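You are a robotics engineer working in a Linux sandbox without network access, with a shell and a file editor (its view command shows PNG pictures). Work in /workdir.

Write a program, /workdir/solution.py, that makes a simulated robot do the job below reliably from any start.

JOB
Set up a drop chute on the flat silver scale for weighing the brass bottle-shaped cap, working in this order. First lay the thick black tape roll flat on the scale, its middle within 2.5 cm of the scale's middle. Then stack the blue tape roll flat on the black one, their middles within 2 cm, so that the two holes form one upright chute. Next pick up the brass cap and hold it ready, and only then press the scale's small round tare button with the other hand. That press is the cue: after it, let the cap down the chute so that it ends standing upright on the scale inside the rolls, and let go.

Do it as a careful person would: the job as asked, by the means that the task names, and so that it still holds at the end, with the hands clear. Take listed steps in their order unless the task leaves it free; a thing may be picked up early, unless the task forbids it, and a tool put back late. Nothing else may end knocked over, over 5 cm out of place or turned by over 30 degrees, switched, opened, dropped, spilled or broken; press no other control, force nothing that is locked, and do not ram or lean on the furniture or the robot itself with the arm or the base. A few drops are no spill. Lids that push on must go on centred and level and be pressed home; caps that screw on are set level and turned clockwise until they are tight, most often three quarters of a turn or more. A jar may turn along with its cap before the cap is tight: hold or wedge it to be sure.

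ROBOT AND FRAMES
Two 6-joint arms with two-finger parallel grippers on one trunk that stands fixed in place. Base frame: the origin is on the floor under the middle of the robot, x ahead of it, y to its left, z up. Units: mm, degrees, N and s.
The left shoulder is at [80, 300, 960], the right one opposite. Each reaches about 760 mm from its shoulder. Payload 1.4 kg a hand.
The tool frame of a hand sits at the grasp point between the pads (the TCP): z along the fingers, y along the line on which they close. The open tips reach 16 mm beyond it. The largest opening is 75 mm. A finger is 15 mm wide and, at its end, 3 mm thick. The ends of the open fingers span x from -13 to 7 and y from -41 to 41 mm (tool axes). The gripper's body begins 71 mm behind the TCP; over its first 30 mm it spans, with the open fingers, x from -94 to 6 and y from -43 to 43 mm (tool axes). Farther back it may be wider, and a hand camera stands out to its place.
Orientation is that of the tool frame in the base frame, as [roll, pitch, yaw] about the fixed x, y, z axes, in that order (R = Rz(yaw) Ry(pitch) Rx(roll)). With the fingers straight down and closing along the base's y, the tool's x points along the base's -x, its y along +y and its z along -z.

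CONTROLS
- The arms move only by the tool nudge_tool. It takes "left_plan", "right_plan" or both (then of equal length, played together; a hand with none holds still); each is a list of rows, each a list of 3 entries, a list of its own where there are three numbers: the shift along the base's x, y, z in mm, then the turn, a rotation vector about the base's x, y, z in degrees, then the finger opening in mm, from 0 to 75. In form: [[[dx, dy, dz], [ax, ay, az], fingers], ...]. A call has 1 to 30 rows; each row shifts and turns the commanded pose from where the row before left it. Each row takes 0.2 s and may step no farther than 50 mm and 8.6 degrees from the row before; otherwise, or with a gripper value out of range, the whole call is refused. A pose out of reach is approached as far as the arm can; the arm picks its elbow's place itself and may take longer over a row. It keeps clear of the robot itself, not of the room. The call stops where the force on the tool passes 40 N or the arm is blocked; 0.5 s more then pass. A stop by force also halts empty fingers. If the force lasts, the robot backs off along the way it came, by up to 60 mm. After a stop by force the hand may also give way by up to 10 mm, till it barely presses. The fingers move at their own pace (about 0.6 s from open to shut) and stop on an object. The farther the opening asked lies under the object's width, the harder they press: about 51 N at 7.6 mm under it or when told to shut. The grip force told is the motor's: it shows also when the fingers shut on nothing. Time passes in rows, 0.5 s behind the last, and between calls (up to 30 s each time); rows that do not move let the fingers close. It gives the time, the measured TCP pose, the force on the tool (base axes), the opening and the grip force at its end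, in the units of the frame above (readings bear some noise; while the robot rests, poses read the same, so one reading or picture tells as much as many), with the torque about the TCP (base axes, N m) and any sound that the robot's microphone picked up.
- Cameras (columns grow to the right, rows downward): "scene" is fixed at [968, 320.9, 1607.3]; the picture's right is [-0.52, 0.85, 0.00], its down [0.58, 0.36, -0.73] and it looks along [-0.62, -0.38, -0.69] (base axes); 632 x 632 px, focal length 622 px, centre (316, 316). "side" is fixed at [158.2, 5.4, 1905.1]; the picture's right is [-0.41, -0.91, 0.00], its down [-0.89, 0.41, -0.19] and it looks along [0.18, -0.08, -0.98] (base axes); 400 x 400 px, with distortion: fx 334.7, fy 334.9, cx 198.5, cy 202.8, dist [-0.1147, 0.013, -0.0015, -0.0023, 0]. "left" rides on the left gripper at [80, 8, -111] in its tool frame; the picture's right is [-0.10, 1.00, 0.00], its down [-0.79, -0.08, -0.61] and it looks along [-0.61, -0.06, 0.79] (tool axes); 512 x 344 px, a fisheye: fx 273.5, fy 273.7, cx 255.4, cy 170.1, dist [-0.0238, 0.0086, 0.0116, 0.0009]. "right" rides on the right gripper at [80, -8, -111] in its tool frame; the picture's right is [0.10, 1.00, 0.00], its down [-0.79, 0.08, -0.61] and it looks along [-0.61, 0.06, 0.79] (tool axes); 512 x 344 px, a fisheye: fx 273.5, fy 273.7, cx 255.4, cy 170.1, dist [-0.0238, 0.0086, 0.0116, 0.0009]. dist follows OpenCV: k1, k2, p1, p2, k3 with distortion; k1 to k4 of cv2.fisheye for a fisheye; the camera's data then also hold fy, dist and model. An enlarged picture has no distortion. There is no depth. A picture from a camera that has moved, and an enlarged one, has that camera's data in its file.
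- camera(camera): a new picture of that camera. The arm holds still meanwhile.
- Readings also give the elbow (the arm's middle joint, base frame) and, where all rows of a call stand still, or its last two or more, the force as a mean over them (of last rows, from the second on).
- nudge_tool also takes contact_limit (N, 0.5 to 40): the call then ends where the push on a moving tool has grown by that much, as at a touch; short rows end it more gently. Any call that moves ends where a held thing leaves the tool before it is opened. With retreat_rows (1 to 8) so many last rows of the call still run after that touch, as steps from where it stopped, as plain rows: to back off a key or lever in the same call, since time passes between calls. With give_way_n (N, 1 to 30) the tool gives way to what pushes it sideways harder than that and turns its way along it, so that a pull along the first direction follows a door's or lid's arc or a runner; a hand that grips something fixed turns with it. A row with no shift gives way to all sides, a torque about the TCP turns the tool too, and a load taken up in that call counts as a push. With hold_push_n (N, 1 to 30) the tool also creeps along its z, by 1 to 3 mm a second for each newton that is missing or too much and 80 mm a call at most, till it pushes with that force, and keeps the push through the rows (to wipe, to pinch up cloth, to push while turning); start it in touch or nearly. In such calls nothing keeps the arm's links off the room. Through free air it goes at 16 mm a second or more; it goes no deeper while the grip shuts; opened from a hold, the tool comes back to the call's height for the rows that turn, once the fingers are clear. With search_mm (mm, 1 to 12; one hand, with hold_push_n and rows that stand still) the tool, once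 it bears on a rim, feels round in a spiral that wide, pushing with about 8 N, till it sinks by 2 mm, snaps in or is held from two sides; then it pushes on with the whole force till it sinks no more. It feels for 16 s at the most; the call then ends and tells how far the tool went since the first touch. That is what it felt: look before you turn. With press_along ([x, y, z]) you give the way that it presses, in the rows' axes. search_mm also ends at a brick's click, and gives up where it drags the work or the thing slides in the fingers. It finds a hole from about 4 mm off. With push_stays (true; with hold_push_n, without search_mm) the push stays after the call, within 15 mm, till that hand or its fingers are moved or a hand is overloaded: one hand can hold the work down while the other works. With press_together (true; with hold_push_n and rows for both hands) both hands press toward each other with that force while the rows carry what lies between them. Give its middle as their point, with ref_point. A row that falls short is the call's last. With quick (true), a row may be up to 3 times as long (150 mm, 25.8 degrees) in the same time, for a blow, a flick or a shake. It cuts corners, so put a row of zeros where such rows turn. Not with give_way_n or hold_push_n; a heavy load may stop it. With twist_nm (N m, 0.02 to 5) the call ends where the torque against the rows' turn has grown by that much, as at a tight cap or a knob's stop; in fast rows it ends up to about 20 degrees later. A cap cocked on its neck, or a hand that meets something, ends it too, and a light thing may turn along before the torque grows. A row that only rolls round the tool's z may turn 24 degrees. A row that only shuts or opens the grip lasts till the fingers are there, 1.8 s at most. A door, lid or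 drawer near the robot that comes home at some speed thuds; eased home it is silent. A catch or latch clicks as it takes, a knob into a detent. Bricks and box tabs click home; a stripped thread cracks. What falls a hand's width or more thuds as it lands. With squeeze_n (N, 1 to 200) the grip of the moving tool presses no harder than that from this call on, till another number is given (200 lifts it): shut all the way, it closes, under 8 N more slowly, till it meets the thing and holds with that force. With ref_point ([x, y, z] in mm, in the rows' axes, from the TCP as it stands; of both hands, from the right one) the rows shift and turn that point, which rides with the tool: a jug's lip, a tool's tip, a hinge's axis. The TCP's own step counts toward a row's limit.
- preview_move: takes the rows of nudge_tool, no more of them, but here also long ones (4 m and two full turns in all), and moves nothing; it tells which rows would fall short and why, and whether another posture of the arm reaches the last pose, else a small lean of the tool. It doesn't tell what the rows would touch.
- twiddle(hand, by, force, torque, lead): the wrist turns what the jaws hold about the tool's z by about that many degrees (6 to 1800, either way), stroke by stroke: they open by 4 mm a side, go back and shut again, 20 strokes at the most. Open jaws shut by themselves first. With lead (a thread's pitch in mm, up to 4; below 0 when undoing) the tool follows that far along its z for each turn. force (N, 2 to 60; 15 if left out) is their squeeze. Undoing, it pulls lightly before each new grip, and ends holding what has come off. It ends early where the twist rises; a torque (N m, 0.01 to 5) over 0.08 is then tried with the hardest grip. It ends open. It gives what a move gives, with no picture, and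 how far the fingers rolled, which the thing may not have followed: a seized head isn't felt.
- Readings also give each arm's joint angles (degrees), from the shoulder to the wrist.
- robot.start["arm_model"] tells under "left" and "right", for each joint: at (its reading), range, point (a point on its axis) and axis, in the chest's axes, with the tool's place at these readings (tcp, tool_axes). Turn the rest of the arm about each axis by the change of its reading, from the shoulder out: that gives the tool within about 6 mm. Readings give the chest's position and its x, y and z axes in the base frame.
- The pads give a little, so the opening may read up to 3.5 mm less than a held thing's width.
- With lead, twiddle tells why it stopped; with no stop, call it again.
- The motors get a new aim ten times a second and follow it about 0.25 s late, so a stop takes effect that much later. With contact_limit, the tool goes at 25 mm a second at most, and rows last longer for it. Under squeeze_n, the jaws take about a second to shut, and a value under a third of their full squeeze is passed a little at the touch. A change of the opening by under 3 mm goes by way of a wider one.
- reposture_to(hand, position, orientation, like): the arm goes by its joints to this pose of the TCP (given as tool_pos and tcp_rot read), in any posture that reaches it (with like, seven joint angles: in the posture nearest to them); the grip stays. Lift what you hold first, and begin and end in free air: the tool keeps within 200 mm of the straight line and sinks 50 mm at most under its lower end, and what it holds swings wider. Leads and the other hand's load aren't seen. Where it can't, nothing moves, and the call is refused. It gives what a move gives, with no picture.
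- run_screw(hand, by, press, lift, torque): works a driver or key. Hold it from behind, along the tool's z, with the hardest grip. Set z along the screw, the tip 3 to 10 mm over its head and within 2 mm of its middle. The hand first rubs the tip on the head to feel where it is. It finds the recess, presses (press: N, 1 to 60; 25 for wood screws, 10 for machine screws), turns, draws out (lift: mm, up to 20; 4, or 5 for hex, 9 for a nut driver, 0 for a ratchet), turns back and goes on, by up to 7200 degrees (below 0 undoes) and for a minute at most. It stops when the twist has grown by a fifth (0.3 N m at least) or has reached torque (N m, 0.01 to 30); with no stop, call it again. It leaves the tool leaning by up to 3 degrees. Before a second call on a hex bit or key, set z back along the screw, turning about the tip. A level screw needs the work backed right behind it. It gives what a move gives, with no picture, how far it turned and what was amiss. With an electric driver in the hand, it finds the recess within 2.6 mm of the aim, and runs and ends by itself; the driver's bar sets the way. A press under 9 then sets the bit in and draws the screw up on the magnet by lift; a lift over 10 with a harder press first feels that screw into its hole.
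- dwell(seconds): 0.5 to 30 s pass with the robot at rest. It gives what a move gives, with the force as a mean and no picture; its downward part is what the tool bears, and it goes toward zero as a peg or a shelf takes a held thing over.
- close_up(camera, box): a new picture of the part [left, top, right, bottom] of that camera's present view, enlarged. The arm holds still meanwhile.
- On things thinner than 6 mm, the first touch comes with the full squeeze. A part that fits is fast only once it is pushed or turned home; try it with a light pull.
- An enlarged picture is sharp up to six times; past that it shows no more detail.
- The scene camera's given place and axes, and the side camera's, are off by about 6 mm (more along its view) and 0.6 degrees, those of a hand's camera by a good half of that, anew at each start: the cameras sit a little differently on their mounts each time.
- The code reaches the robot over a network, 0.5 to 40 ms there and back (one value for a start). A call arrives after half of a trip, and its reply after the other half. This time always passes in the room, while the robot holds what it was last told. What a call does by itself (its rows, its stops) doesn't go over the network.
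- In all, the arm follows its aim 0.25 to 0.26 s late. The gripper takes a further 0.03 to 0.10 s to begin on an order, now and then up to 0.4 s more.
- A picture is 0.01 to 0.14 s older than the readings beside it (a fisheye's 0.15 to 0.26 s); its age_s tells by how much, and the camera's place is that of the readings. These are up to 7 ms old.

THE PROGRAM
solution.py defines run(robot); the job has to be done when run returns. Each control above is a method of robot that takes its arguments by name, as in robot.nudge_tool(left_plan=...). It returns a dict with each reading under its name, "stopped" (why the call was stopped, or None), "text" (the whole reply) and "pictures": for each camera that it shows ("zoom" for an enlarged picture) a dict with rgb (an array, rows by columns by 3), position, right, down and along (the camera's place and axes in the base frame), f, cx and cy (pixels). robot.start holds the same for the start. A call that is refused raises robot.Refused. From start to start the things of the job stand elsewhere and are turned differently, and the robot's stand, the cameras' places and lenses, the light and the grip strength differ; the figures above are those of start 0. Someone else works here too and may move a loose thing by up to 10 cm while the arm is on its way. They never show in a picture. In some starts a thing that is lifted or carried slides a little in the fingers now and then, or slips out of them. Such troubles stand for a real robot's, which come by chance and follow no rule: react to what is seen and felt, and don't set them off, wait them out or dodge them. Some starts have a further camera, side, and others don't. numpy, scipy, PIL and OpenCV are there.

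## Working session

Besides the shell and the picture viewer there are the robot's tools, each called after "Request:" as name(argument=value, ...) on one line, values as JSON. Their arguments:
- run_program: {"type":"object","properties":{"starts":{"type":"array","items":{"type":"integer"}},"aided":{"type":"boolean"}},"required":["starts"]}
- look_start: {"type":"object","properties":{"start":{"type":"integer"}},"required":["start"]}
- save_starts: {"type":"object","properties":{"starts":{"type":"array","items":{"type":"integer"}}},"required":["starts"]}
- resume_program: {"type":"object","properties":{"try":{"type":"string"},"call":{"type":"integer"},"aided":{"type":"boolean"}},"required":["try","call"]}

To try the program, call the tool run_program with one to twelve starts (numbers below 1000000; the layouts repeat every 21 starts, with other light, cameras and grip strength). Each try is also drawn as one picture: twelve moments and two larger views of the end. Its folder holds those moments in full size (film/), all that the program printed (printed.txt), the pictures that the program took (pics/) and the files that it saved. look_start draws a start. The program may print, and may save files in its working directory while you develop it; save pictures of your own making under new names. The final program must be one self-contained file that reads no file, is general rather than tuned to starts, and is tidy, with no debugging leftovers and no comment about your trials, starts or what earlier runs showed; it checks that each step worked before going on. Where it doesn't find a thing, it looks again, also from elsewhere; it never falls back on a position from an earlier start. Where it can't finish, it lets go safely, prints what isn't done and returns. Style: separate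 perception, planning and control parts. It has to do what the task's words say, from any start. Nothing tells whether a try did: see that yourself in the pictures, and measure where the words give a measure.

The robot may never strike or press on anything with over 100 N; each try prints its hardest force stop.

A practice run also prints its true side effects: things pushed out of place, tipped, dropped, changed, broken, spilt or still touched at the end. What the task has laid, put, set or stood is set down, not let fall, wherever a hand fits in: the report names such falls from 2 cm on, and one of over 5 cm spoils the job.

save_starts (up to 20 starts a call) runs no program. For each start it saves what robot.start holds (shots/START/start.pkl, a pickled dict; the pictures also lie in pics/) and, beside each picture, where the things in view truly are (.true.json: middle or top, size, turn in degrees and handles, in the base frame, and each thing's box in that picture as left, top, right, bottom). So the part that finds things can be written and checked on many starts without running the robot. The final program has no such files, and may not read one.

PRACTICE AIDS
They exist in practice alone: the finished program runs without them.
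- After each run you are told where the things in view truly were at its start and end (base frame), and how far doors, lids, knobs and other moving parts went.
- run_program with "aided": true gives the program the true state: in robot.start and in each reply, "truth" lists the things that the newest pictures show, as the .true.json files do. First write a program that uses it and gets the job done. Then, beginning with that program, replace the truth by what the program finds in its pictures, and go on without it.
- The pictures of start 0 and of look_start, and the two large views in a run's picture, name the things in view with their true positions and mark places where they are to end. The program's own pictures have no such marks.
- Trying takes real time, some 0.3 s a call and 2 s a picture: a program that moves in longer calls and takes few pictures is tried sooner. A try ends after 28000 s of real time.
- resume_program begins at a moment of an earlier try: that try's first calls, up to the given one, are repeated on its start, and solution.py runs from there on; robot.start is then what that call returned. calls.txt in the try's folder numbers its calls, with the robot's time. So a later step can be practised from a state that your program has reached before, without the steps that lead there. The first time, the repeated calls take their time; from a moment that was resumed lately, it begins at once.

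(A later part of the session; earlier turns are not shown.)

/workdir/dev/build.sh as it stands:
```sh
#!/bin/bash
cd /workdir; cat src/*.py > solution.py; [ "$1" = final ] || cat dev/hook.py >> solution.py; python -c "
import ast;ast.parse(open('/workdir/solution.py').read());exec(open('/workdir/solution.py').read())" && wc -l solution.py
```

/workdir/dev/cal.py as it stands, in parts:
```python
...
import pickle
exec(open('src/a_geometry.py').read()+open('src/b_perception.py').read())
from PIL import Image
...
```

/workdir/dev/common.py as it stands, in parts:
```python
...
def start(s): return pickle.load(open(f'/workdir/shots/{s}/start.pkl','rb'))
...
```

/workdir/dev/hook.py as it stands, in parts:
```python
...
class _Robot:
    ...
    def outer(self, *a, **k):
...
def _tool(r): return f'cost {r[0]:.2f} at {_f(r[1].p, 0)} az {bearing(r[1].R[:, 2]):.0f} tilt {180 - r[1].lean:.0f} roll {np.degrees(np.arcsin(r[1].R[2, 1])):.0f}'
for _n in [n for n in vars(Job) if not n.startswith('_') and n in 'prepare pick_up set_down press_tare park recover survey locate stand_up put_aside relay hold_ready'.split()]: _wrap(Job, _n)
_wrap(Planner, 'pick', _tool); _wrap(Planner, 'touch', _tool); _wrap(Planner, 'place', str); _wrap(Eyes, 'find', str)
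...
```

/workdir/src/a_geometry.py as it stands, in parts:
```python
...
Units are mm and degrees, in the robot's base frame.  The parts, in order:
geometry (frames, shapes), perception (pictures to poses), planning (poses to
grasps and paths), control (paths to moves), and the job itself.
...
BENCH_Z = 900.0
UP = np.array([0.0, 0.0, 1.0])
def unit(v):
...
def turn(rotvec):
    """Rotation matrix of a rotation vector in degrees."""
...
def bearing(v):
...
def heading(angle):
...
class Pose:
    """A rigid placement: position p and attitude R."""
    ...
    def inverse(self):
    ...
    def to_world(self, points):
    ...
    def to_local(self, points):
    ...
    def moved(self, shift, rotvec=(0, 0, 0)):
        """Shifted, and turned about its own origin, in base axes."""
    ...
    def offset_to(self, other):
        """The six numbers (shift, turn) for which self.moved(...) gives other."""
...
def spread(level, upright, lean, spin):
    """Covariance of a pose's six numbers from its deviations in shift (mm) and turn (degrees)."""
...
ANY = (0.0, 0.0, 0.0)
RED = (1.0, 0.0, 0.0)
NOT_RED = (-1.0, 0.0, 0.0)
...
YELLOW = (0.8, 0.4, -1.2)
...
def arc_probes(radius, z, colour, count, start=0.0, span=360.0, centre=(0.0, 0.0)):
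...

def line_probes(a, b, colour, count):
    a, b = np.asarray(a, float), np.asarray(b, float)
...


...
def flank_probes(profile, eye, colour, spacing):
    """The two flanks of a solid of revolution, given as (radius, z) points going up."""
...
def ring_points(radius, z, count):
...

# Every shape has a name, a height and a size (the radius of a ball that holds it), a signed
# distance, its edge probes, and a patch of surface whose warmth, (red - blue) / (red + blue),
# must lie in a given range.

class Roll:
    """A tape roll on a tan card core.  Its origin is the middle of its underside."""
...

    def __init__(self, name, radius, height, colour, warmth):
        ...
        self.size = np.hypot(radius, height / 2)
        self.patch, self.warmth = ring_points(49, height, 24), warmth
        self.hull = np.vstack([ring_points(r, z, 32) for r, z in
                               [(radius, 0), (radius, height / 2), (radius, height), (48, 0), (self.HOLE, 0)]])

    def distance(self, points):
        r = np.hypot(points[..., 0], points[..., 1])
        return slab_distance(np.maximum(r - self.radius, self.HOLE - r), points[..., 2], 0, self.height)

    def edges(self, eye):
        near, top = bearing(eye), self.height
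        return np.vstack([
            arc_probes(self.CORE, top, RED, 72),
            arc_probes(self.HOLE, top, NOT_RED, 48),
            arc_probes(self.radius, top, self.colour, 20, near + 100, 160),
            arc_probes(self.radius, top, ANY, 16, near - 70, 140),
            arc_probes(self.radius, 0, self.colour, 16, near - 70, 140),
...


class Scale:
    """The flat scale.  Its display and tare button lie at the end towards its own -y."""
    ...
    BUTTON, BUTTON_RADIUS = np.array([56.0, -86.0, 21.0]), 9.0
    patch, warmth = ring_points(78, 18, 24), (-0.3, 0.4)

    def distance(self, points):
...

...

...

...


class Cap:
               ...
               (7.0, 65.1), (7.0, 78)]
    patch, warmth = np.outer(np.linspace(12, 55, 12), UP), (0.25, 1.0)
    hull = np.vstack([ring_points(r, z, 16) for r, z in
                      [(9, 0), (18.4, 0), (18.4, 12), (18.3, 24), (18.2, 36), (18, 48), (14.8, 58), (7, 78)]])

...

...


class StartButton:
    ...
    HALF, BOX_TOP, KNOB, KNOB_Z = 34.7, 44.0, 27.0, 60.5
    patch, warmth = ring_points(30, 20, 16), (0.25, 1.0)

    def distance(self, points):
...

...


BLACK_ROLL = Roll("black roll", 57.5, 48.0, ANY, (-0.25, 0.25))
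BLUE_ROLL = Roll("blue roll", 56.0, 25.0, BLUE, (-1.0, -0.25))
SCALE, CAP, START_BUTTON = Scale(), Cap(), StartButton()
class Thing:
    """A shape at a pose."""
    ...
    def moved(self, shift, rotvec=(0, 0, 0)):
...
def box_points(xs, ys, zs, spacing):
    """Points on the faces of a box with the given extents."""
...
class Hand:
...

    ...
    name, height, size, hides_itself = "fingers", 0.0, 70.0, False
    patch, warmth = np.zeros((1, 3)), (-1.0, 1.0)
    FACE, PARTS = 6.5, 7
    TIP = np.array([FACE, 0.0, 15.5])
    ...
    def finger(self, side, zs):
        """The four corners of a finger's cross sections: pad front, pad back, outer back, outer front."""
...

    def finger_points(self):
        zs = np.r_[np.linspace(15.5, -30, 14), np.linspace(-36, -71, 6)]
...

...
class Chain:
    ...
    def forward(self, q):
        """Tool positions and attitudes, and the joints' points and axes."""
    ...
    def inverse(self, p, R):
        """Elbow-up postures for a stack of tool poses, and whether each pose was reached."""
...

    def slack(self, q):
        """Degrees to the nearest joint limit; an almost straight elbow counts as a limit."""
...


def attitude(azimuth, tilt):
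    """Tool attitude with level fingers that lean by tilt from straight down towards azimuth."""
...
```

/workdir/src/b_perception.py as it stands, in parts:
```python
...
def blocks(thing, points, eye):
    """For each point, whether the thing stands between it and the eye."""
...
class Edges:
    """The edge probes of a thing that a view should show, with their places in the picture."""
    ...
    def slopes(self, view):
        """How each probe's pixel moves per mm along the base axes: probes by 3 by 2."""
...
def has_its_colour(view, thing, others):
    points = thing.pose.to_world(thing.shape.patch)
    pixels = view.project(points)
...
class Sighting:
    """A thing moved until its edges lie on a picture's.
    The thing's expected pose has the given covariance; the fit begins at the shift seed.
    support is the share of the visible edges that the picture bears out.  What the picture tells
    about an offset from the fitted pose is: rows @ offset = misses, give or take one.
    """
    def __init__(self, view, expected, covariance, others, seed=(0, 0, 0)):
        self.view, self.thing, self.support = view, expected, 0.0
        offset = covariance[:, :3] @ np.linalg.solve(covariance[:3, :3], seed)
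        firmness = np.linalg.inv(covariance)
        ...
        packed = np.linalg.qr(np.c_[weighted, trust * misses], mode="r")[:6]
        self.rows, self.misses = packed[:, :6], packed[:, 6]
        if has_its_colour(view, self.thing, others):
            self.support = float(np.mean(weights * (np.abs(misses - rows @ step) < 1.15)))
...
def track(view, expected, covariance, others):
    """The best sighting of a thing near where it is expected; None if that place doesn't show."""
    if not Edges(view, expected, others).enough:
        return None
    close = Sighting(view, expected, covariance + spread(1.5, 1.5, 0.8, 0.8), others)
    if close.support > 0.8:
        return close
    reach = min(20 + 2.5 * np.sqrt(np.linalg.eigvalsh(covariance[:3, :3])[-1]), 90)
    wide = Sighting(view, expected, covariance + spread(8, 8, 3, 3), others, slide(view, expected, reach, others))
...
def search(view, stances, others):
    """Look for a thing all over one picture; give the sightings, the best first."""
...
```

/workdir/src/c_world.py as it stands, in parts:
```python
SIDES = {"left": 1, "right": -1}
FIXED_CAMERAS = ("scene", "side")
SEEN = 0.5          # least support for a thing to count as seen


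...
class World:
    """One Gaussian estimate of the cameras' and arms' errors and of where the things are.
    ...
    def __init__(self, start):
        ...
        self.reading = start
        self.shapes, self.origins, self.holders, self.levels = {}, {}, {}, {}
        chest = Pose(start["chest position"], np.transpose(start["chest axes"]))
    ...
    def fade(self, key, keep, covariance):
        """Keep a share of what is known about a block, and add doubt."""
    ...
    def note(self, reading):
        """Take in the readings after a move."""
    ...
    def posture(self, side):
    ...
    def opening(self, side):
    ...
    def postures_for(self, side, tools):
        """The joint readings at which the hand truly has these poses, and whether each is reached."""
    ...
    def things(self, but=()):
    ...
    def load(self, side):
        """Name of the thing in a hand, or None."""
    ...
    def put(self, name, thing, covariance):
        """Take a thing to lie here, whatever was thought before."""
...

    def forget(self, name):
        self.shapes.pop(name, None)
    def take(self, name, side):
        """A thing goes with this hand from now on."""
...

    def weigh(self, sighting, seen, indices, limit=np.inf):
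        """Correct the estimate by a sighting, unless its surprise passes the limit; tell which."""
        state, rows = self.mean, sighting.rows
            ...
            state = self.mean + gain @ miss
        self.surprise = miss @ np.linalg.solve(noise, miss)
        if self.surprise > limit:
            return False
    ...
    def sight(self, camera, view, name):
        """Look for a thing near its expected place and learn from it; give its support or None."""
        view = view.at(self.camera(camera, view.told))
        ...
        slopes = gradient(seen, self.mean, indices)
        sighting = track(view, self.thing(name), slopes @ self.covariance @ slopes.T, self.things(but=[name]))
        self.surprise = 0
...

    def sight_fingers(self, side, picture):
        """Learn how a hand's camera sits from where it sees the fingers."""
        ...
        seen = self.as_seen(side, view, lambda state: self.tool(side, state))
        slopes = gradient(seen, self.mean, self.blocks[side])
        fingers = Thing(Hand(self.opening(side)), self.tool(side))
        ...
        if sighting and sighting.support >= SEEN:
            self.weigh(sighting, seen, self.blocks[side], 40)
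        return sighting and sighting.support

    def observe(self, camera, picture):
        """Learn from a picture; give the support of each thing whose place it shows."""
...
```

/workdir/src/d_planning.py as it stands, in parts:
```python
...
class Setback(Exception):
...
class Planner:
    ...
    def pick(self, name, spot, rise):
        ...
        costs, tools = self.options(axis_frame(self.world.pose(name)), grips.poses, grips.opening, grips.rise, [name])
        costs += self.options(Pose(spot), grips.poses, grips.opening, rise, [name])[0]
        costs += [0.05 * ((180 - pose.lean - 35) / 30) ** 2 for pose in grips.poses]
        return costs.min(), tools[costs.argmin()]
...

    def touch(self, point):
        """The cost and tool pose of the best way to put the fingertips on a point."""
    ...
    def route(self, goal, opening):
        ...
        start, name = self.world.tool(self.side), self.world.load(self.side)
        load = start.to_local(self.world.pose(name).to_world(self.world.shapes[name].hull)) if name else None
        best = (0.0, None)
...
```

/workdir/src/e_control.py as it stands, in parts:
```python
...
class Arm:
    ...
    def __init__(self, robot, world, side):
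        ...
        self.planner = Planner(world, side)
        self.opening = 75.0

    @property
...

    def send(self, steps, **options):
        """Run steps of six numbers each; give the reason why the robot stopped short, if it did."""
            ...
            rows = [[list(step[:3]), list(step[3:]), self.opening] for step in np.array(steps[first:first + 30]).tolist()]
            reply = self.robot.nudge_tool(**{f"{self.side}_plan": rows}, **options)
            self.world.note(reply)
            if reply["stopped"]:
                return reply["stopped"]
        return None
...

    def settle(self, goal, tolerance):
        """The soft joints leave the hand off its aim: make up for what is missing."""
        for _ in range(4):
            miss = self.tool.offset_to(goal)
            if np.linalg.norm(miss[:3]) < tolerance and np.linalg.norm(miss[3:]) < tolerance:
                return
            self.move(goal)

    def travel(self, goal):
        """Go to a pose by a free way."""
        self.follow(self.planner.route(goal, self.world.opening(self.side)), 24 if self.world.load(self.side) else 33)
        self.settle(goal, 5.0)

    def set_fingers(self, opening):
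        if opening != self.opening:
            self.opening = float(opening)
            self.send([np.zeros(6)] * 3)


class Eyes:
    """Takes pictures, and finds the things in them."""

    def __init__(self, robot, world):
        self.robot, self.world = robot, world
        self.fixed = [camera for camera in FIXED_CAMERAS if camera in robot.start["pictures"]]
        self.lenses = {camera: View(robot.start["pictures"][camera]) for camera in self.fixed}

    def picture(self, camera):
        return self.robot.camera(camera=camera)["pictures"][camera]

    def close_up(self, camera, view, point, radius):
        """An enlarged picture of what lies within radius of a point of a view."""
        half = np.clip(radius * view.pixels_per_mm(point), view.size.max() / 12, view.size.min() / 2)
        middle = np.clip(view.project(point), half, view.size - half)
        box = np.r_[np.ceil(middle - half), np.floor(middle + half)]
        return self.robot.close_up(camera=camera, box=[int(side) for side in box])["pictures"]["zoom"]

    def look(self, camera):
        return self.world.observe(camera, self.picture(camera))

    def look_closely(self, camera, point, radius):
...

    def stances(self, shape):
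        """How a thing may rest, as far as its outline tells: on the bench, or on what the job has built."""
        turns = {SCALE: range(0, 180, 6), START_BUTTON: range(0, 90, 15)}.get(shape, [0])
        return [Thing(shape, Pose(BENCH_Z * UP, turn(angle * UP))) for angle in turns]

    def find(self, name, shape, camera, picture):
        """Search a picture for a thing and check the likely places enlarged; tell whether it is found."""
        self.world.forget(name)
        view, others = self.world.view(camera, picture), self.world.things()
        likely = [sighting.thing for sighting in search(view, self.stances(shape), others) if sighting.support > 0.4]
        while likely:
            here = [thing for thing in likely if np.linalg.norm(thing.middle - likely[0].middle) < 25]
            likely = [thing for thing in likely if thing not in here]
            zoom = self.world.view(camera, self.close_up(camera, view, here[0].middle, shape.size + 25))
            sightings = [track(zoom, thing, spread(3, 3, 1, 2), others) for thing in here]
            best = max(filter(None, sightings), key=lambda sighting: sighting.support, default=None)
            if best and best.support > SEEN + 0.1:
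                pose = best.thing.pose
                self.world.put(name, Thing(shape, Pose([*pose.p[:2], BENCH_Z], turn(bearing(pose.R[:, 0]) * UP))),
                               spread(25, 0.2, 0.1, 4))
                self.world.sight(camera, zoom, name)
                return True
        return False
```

```bash
cd /workdir; python - <<'E'
p='src/a_geometry.py'; s=open(p).read()
s=s.replace('''def line_probes(''','''def rim_probes(radius, z, outward, eye, colour, count):
    """The part of a round end face's rim that stands against the background; outward is +1 on top."""
    far = (eye[2] - z) * outward > 0
    rows = arc_probes(radius, z, colour, count, bearing(eye) + 180 * far - 72, 144)
    return rows * np.repeat([1, np.sign(eye[2] - z), 1], 3)


def line_probes(''',1)
a=s.index('# Every shape has a name'); b=s.index('class Roll:')
s=s[:a]+'''# Every shape has a name, a height and a size (the radius of a ball that holds it), a signed
# distance, its edge probes, and a patch of surface whose warmth, (red - blue) / (red + blue),
# must lie in a given range.  An eye is a camera's place in the shape's own frame.

'''+s[b:]
s=s.replace('''        self.patch, self.warmth = ring_points(49, height, 24), warmth
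''','''        self.warmth = warmth
''')
a=s.index('''    def edges(self, eye):
        near, top = bearing(eye), self.height'''); b=s.index('class Scale:')
s=s[:a]+'''    def patch(self, eye):
        wall = arc_probes(self.radius, self.height / 2, ANY, 14, bearing(eye) - 65, 130)[:, :3]
        steep = eye[2] - self.height > 0.5 * np.hypot(*eye[:2])
        return np.vstack([wall, ring_points(49, self.height, 24)]) if steep else wall

    def edges(self, eye):
        top = self.height
        rows = [rim_probes(self.radius, top, 1, eye, self.colour, 20),
                rim_probes(self.radius, 0, -1, eye, self.colour, 18),
                flank_probes([(self.radius, 0), (self.radius, top)], eye, self.colour, top / 8)]
        if eye[2] - top > 0.13 * np.hypot(*eye[:2]):
            rows += [arc_probes(self.CORE, top, RED, 72), arc_probes(self.HOLE, top, NOT_RED, 48),
                     arc_probes(self.radius, top, ANY, 16, bearing(eye) - 70, 140)]
        return np.vstack(rows)


'''+s[b:]
s=s.replace('''    patch, warmth = ring_points(78, 18, 24), (-0.3, 0.4)
''','''    warmth = (-0.3, 0.4)
    hull = box_points((-80, 80), (-105, 105), (0, 18), 30)

    def patch(self, eye):
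        return ring_points(78, self.height, 24)
''')
s=s.replace('''    patch, warmth = np.outer(np.linspace(12, 55, 12), UP), (0.25, 1.0)
''','''    warmth = (0.25, 1.0)
''')
s=s.replace('''    def edges(self, eye):
        near = bearing(eye)
        return np.vstack([
            flank_probes(self.PROFILE, eye, YELLOW, 2.5),
            arc_probes(18.4, 0, YELLOW, 14, near - 75, 150),
            arc_probes(self.NECK, self.height, YELLOW, 10, near + 100, 160)])
''','''    def patch(self, eye):
        return np.outer(np.linspace(12, 75, 16), UP)

    def edges(self, eye):
        return np.vstack([flank_probes(self.PROFILE, eye, YELLOW, 2.5),
                          rim_probes(18.4, 0, -1, eye, YELLOW, 14),
                          rim_probes(self.NECK, self.height, 1, eye, YELLOW, 10)])
''')
s=s.replace('''    patch, warmth = ring_points(30, 20, 16), (0.25, 1.0)
''','''    warmth = (0.25, 1.0)
    hull = box_points((-HALF, HALF), (-HALF, HALF), (0, BOX_TOP), 35)

    def patch(self, eye):
        return arc_probes(34, 20, ANY, 14, bearing(eye) - 60, 120)[:, :3]
''')
s=s.replace('''    patch, warmth = np.zeros((1, 3)), (-1.0, 1.0)
''','''    warmth = (-1.0, 1.0)
''')
s=s.replace('''    def finger_points(self):''','''    def patch(self, eye):
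        return self.finger(1, [-30, -20])[3]

    def finger_points(self):''')
s=s.replace('''    def distance(self, points):
        return self.shape.distance(self.pose.to_local(points))
''','''    def distance(self, points):
        return self.shape.distance(self.pose.to_local(points))

    @property
    def hull(self):
        return self.pose.to_world(self.shape.hull)
''')
s=s.replace('''    def slack(self, q):''','''    def yielding(self, q, point):
        """How far the soft joints' aim must lie beyond the hand to press a point straight down by 1 N."""
        _, _, points, axes = self.forward(q)
        torques = np.cross(axes, point - points) @ -UP / 1000
        return self.pose(q).offset_to(self.pose(q + np.degrees(torques / self.STIFFNESS)))

    def slack(self, q):''')
s=s.replace('''    GIRTH = ''','''    STIFFNESS = np.array([110.0, 110.0, 110.0, 14.0, 14.0, 14.0])       # N m per radian
    GIRTH = ''')
open(p,'w').write(s)

p='src/b_perception.py'; s=open(p).read()
s=s.replace("points = thing.pose.to_world(thing.shape.patch)","points = thing.pose.to_world(thing.shape.patch(thing.pose.to_local(view.pose.p)))")
s=s.replace('''    if not Edges(view, expected, others).enough:
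        return None
    close = Sighting(view, expected, covariance + spread(1.5, 1.5, 0.8, 0.8), others)
    if close.support > 0.8:
        return close
''','''    edges = Edges(view, expected, others)
    if not edges.enough:
        return None
    close = Sighting(view, expected, covariance + spread(1.5, 1.5, 0.8, 0.8), others)
    if close.support > 0.8 or edges.share < 0.35:
        return close
''')
s=s.replace('''        self.view, self.thing, self.support = view, expected, 0.0
''','''        self.thing, self.support, self.share = expected, 0.0, 0.0
''')
s=s.replace('''        self.rows, self.misses = packed[:, :6], packed[:, 6]
''','''        self.rows, self.misses, self.share = packed[:, :6], packed[:, 6], edges.share
''')
s=s.replace("    support is the share of the visible edges that the picture bears out.  What the picture tells\n    about","    share tells how much of its edges is in view, support how much of that the picture bears out.\n    What the picture tells about")
open(p,'w').write(s)

p='src/c_world.py'; s=open(p).read()
a=s.index("        sighting = track(view, self.thing(name), slopes"); b=s.index("    def sight_fingers")
s=s[:a]+'''        thing, others = self.thing(name), self.things(but=[name])
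        sighting = track(view, thing, slopes @ self.covariance @ slopes.T, others)
        if sighting is None:
            return None
        if sighting.support >= SEEN:
            if self.weigh(sighting, seen, indices):
                return sighting.support
            if sighting.support > SURE and sighting.share > 0.45 and thing.shape is not START_BUTTON:
                self.fade(name, 1.0, spread(6, 6, 8, 8) if self.holders[name] else spread(20, 0.3, 0.2, 4))
                if self.weigh(sighting, seen, indices):
                    return sighting.support
        return 0.0 if Edges(view, thing, others).share > 0.45 else None

'''+s[b:]
s=s.replace('''    def weigh(self, sighting, seen, indices, limit=np.inf):
        """Correct the estimate by a sighting, unless its surprise passes the limit; tell which."""''','''    def weigh(self, sighting, seen, indices):
        """Correct the estimate by a sighting, unless the two are at odds; tell which."""''')
s=s.replace('''        self.surprise = miss @ np.linalg.solve(noise, miss)
        if self.surprise > limit:''','''        if miss @ np.linalg.solve(noise, miss) > 35:''')
s=s.replace("self.blocks[side], 40)","self.blocks[side])")
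s=s.replace('''        return sighting and sighting.support
''','')
s=s.replace('''SEEN = 0.5          # least support for a thing to count as seen
''','''SEEN = 0.5          # least support for a thing to count as seen where it is expected
SURE = 0.65         # least support for it to count as seen elsewhere
''')
s=s.replace('''"""Look for a thing near its expected place and learn from it; give its support or None."""''','''"""Look for a thing near its expected place and learn from it.

        Gives its support: 0 if it isn't there, and None if the picture cannot tell.
        """''')
s=s.replace("self.shapes, self.origins, self.holders, self.levels = {}, {}, {}, {}","self.shapes, self.origins, self.holders = {}, {}, {}")
s=s.replace('''    def forget(self, name):''','''    def lay(self, name, thing, sight=-UP):
        """Take a thing to rest where it first meets something along a line of sight, near this pose."""
        others = self.things(but=[name])
        depths = np.arange(-40.0, 41.0)
        hulls = thing.hull + depths[:, None, None] * sight
        gaps = np.min([hulls[..., 2] - BENCH_Z] + [other.distance(hulls) for other in others], 0).min(1)
        thing = thing.moved(depths[np.argmin(np.abs(gaps) + 0.05 * np.abs(depths))] * sight)
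        levels = [BENCH_Z] + [other.top[2] for other in others if other.distance(thing.hull).min() < 5]
        level = min(levels, key=lambda level: abs(level - thing.pose.p[2]))
        if thing.pose.lean < 6 and abs(level - thing.pose.p[2]) < 8:
            flat = Pose([*thing.pose.p[:2], level], turn(bearing(thing.pose.R[:, 0]) * UP))
            self.put(name, Thing(thing.shape, flat), spread(12, 0.3, 0.1, 4))
        else:
            self.put(name, thing, spread(12, 3, 4, 4))

    def forget(self, name):''')
open(p,'w').write(s)

p='src/d_planning.py'; s=open(p).read()
s=s.replace('''        costs += self.options(Pose(spot), grips.poses, grips.opening, rise, [name])[0]
''','''        costs += self.options(Pose(spot), grips.poses, grips.opening, rise, [name])[0]
''')
s=s.replace("load = start.to_local(self.world.pose(name).to_world(self.world.shapes[name].hull)) if name else None","load = start.to_local(self.world.thing(name).hull) if name else None")
s=s.replace('''    def touch(self, point):''','''    def wait_near(self, point):
        """A pose at which the hand holds its load low beside a point, well clear of everything."""
        name, grip = self.world.load(self.side), self.grip()
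        spots = [point + reach * heading(angle) for reach in (120, 160, 200, 250) for angle in range(0, 360, 30)]
        tools = [Pose(spot + 45 * UP, turn(bearing(spot - self.chain.shoulder) * UP)) @ grip for spot in spots]
        q, reached = self.world.postures_for(self.side, tools)
        rooms = self.rooms(tools, q, self.world.opening(self.side), [name], grip.inverse().to_world(CAP.hull))
        good = reached & (self.chain.slack(q) > 4) & (rooms.min(1) > 25) & (rooms[:, -2:].min(1) > 50)
        here = self.world.pose(name).p
        detours = [np.linalg.norm(spot - here) + 2 * np.linalg.norm(spot - point) for spot in spots]
        return tools[np.argmin(np.where(good, detours, np.inf))] if good.any() else None

    def touch(self, point):''')
open(p,'w').write(s)

p='src/e_control.py'; s=open(p).read()
s=s.replace('''        self.opening = 75.0
''','''        self.opening, self.sounds = 75.0, ""
''')
s=s.replace('''            self.world.note(reply)
''','''            self.world.note(reply)
            self.sounds += str(reply.get("heard") or "")
''')
s=s.replace('''    def send(self, steps, **options):''','''    def send(self, steps):''').replace(''': rows}, **options)''',''': rows})''')
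a=s.index("    def settle("); b=s.index("    def set_fingers")
s=s[:a]+'''    def settle(self, goal, tolerance):
        """The soft joints leave the hand off its aim: make up for what is missing."""
        for _ in range(5):
            miss = self.tool.offset_to(goal)
            if max(np.linalg.norm(miss[:2]), abs(miss[2]), np.linalg.norm(miss[3:])) < tolerance:
                return
            self.move(goal)

    def descend(self, goal, tolerance):
        """Come down to a pose, stopping short first: the joints' friction makes it hard to go back up."""
        if self.tool.p[2] > goal.p[2] + 8:
            self.move(goal.moved(4 * UP), 12)
        self.settle(goal, tolerance)

    def travel(self, goal):
        """Go to a pose by a free way."""
        self.follow(self.planner.route(goal, self.world.opening(self.side)), 24 if self.world.load(self.side) else 33)
        self.settle(goal, 8.0)

    def rise(self, height):
        """Go straight up, as far as the arm reaches."""
        for _ in range(2):
            path = self.planner.swing(self.tool, Pose([*self.tool.p[:2], height], self.tool.R))
            q, reached = self.world.postures_for(self.side, path)
            slack = self.planner.chain.slack(q)
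            count = np.cumprod(reached & (slack > min(slack[0], 2) - 1)).sum()
            if count > 1 and self.tool.p[2] < height - 8:
                self.follow(path[:count], 18)

    def push_down(self, point, newtons):
        """Press a point of the hand or its load straight down; give the share of the way that it went."""
        step = newtons * self.planner.chain.yielding(self.world.posture(self.side), point)
        before = self.tool.p[2]
        count = int(np.linalg.norm(step[:3]) / 8) + 1
        stopped = self.send([step / count] * count + [np.zeros(6)] * 2)
        if stopped:
            raise Setback(f"the {self.side} hand was stopped: {stopped}")
        return (self.tool.p[2] - before) / step[2]

'''+s[b:]
a=s.index("    def stances(")
s=s[:a]+'''    def stances(self, shape):
        """How a thing may rest, as far as its outline tells: first as it should, then as after a fall."""
        turns = {SCALE: range(0, 180, 6), START_BUTTON: range(0, 90, 15)}.get(shape, [0])
        levels = [BENCH_Z] + [thing.top[2] for thing in self.world.things()
                              if thing.shape is BLACK_ROLL and shape is BLUE_ROLL]
        yield [Thing(shape, Pose(level * UP, turn(angle * UP))) for angle in turns for level in levels]
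        if shape is CAP:
            yield [Thing(CAP, Pose((BENCH_Z + CAP.radius) * UP - 39 * heading(angle), turn(90 * heading(angle + 90))))
                   for angle in np.arange(0.0, 360, 15)]
        elif isinstance(shape, Roll):
            yield [Thing(shape, Pose((BENCH_Z + 20) * UP, turn(lean * heading(angle))))
                   for lean in (15, 30) for angle in np.arange(0.0, 360, 45)]

    def find(self, name, shape, camera, picture):
        """Search a picture for a thing and check the likely places enlarged; tell whether it is found."""
        view, others = self.world.view(camera, picture), self.world.things(but=[name])
        for stances in self.stances(shape):
            likely = [sighting.thing for sighting in search(view, stances, others) if sighting.support > 0.4]
            while likely:
                here = [thing for thing in likely if np.linalg.norm(thing.middle - likely[0].middle) < 25]
                likely = [thing for thing in likely if thing not in here]
                zoom = self.world.view(camera, self.close_up(camera, view, here[0].middle, shape.size + 25))
                sightings = [track(zoom, thing, spread(3, 3, 2, 2), others) for thing in here]
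                best = max(filter(None, sightings), key=lambda sighting: sighting.support, default=None)
                if best and best.support > SURE:
                    self.world.lay(name, best.thing, unit(best.thing.middle - view.pose.p))
                    self.world.sight(camera, zoom, name)
                    return True
        return False


'''
open(p,'w').write(s)
E
cat > src/f_job.py <<'E'
# =============================================================================
# The job
# =============================================================================

LOOSE = {shape.name: shape for shape in (BLACK_ROLL, BLUE_ROLL, SCALE, CAP)}
FIXTURES = {f"start button {k}": START_BUTTON for k in (1, 2)}


class Job:
    ROUNDS = 16
    # Where a hand looks from, and waits: x, y (mirrored for the right hand), z, azimuth and tilt.
    OUTLOOKS = [(290, 370, 1085, -12, 30), (330, 170, 1090, -25, 25), (330, 460, 1100, 5, 35),
                (470, 250, 1100, -15, 42), (230, 330, 1080, -40, 12)]

    def __init__(self, robot):
        self.robot, self.world = robot, World(robot.start)
        self.eyes = Eyes(robot, self.world)
        self.arms = {side: Arm(robot, self.world, side) for side in SIDES}
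        self.tared = False

    # ---- knowing how things stand

    def hunt(self, shapes, cameras, pictures=None):
        """Search these cameras' pictures for those of the things whose place is not known."""
        for camera in cameras:
            lost = [name for name in shapes if name not in self.world.shapes]
            picture = lost and (pictures[camera] if pictures else self.eyes.picture(camera))
            for name in lost:
                self.eyes.find(name, shapes[name], camera, picture)

    def check(self, side=None, *names):
        """Look whether all lies where it is thought to, and search for what doesn't.

        A hand's camera is trusted to miss only the named things, which are near it.
        """
        looks = [self.eyes.look("scene")] + ([self.eyes.look(side)] if side else [])
        for name in LOOSE:
            if name in self.world.shapes and not self.world.holders[name] and not self.is_covered(name):
                supports = [look[name] for look in looks if name in look]
                if supports and not max(supports) and (name in looks[0] or name in names):
                    thing = self.world.thing(name)
                    if not any(self.eyes.look_closely(camera, thing.middle, thing.shape.size + 40).get(name)
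                               for camera in self.eyes.fixed):
                        self.world.forget(name)
        self.hunt(LOOSE, self.eyes.fixed + ([side] if side else []))
        for name in LOOSE:
            if name not in self.world.shapes:
                raise Setback(f"the {name} is not to be seen")

    def survey(self):
        """With empty hands: make sure of every thing's place, from further outlooks if need be."""
        for outlook in self.OUTLOOKS:
            for side in SIDES:
                self.park(side, outlook)
            try:
                self.check()
            except Setback:
                self.hunt(LOOSE, SIDES)
            if all(name in self.world.shapes for name in LOOSE):
                return
        raise Setback("not all things can be found")

    def rests_on(self, name, base, tolerance):
        if name not in self.world.shapes or base not in self.world.shapes or self.world.holders[name]:
            return False
        pose, top = self.world.pose(name), self.world.thing(base).top
        return pose.lean < 5 and abs(pose.p[2] - top[2]) < 6 and np.linalg.norm((pose.p - top)[:2]) < tolerance

    def is_covered(self, name):
        return name == BLACK_ROLL.name and self.rests_on(BLUE_ROLL.name, name, 45)

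    def chute_floor(self):
        middle = (self.world.pose(BLACK_ROLL.name).p + self.world.pose(BLUE_ROLL.name).p) / 2
        return np.r_[middle[:2], self.world.thing(SCALE.name).top[2]]

    def cap_is_in(self):
        return (self.rests_on(CAP.name, SCALE.name, 60)
                and np.linalg.norm(self.world.pose(CAP.name).p - self.chute_floor()) < Roll.HOLE - 12)

    # ---- single actions

    def park(self, side, outlook=OUTLOOKS[0]):
        x, y, z, azimuth, tilt = outlook
        goal = Pose([x, SIDES[side] * y, z], attitude(SIDES[side] * azimuth, tilt))
        if np.linalg.norm(self.arms[side].tool.p - goal.p) > 25:
            self.arms[side].travel(goal)

    def pick_up(self, name, spot, rise, sides=SIDES):
        """Take a thing with the hand and the grip that also suit the spot it goes to; give that arm."""
        plans = {side: self.arms[side].planner.pick(name, spot, rise) for side in sides}
        side = min(plans, key=lambda side: plans[side][0])
        cost, tool = plans[side]
        if not np.isfinite(cost):
            raise Setback(f"no grip reaches the {name}")
        arm, grips, planned = self.arms[side], GRIPS[LOOSE[name]], self.world.pose(name)

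        def goal(height):
            shift = self.world.pose(name).p - planned.p
            if np.linalg.norm(shift) > 15 or np.linalg.norm(self.world.pose(name).R[:, 2] - planned.R[:, 2]) > 0.15:
                raise Setback(f"the {name} has moved")
            return tool.moved(shift + height * UP)

        arm.set_fingers(grips.opening)
        arm.travel(goal(grips.rise + 10))
        self.check(side, name)
        arm.descend(goal(grips.rise - 20), 3.0)
        self.check(side, name)
        arm.descend(goal(0), 2.0)
        self.eyes.look(side)
        arm.settle(goal(0), 2.2)
        arm.set_fingers(0)
        if not grips.widths[0] < self.world.opening(side) < grips.widths[1]:
            raise Setback(f"the fingers missed the {name}")
        self.world.take(name, side)
        arm.rise(arm.tool.p[2] + 35)
        self.check(side)
        return arm

    def set_down(self, arm, spot, rise, *bases):
        """Stand the load upright on spot(), coming down by rise, and draw the hand back."""
        name = self.world.load(arm.side)

        def above(height):
            return Pose(spot() + height * UP) @ arm.planner.grip(azimuth)

        for _ in range(4):
            aimed, azimuth = spot(), arm.planner.place(spot(), rise)
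            arm.travel(above(rise + 6))
            self.check(arm.side, *bases)
            if np.linalg.norm(spot() - aimed) < 15:
                break
        else:
            raise Setback(f"the place for the {name} keeps moving")
        arm.settle(above(rise), 4.0)
        arm.descend(above(12), 3.0)
        self.eyes.look(arm.side)
        arm.move(above(-1), 6)
        for _ in range(6):
            if arm.push_down(self.world.pose(name).p, 1.2) < 0.4 and self.world.pose(name).p[2] < spot()[2] + 6:
                break
        else:
            raise Setback(f"the {name} has not come to rest")
        self.let_go(arm, spot()[2])
        self.check(arm.side, name)
        self.park(arm.side)

    def let_go(self, arm, level):
        name = self.world.load(arm.side)
        place = Pose([*self.world.pose(name).p[:2], level])
        arm.set_fingers(GRIPS[LOOSE[name]].opening)
        self.world.put(name, Thing(LOOSE[name], place), spread(4, 0.3, 0.1, 0.1))
        arm.rise(arm.tool.p[2] + 50)

    def press_tare(self, arm, holder):
        """Press the tare button while the other hand holds the cap ready beside the chute."""
        def button():
            return self.world.pose(SCALE.name).to_world(SCALE.BUTTON)

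        aimed = button()
        cost, tool = arm.planner.touch(aimed)
        if not np.isfinite(cost):
            raise Setback("the tare button is out of reach")

        def goal(height):
            if np.linalg.norm(button() - aimed) > 15:
                raise Setback("the scale has moved")
            return tool.moved(button() - aimed + height * UP)

        arm.set_fingers(0)
        arm.travel(goal(TOUCHES.rise + 10))
        ready = holder.planner.wait_near(self.chute_floor())
        if ready:
            holder.travel(ready)
        for _ in range(3):
            self.check(arm.side, SCALE.name)
            for height in (18, 4):
                arm.descend(goal(height), 2.0)
                self.eyes.look(arm.side)
            self.check_hold(holder)
            arm.sounds = ""
            arm.move(goal(-1.5), 6)
            arm.push_down(button(), 7.0)
            arm.push_down(button(), -7.0)
            arm.rise(goal(TOUCHES.rise).p[2])
            self.check_hold(holder)
            if "click" in arm.sounds:
                self.tared = True
                self.park(arm.side)
                return
        raise Setback("the tare button has not clicked")

    def check_hold(self, arm):
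        name = self.world.load(arm.side)
        if self.world.opening(arm.side) < GRIPS[LOOSE[name]].widths[0] - 4:
            raise Setback(f"the {name} has slipped out")

    def recover(self):
        """After a setback: get both hands empty and out of the way."""
        for side, arm in self.arms.items():
            name = self.world.load(side)
            if name and self.world.opening(side) < 5:
                self.world.forget(name)
            elif name:
                raise RuntimeError("still holding")
            arm.set_fingers(max(arm.opening, 40))
            arm.rise(BENCH_Z + 140)

    # ---- the steps of the job

    def prepare(self):
        """Find the things, raise the hands, and learn the arms' errors from a first look with each."""
        pictures = self.robot.start["pictures"]
        self.hunt({**LOOSE, **FIXTURES}, self.eyes.fixed, pictures)
        for camera in self.eyes.fixed:
            self.world.observe(camera, pictures[camera])
        for side, arm in self.arms.items():
            self.world.sight_fingers(side, pictures[side])
            arm.rise(BENCH_Z + 115)
            self.park(side)
            picture = self.eyes.picture(side)
            self.world.sight_fingers(side, picture)
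            self.world.observe(side, picture)
        self.hunt(FIXTURES, SIDES)

    def stack(self, name, base):
        def spot():
            return self.world.thing(base).top

        self.set_down(self.pick_up(name, spot(), 30), spot, 30, base)

    def weigh_cap(self):
        rise = BLACK_ROLL.height + BLUE_ROLL.height + 16
        self.tared = False
        holder = self.pick_up(CAP.name, self.chute_floor(), rise)
        self.press_tare(next(arm for arm in self.arms.values() if arm is not holder), holder)
        self.set_down(holder, self.chute_floor, rise, BLUE_ROLL.name)

    def next_step(self):
        """What is still to do, in words and as an action; None if the job is done."""
        if not self.rests_on(BLACK_ROLL.name, SCALE.name, 18):
            return "the black roll onto the scale", lambda: self.stack(BLACK_ROLL.name, SCALE.name)
        if not self.rests_on(BLUE_ROLL.name, BLACK_ROLL.name, 13):
            return "the blue roll onto the black one", lambda: self.stack(BLUE_ROLL.name, BLACK_ROLL.name)
        if not (self.tared and self.cap_is_in()):
            return "taring, and the cap into the chute", self.weigh_cap
        return None

    def do(self):
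        self.prepare()
        for _ in range(self.ROUNDS):
            try:
                self.survey()
                step = self.next_step()
                if step is None:
                    print("Done: the chute stands on the tared scale, with the cap upright in it.")
                    return
                step[1]()
            except Setback as setback:
                print(f"Setback: {setback}.")
                self.recover()
        print("Not done:", self.next_step()[0])


def run(robot):
    Job(robot).do()
E
sed -i 's/recover survey locate/recover survey/' dev/hook.py; dev/build.sh
```

```text
Traceback (most recent call last):
  File "<string>", line 2, in <module>
    import ast;ast.parse(open('/workdir/solution.py').read());exec(open('/workdir/solution.py').read())
                                                              ~~~~^^^^^^^^^^^^^^^^^^^^^^^^^^^^^^^^^^^^^
  File "<string>", line 199, in <module>
  File "<string>", line 206, in Scale
NameError: name 'box_points' is not defined. Did you mean: 'ring_points'?
```

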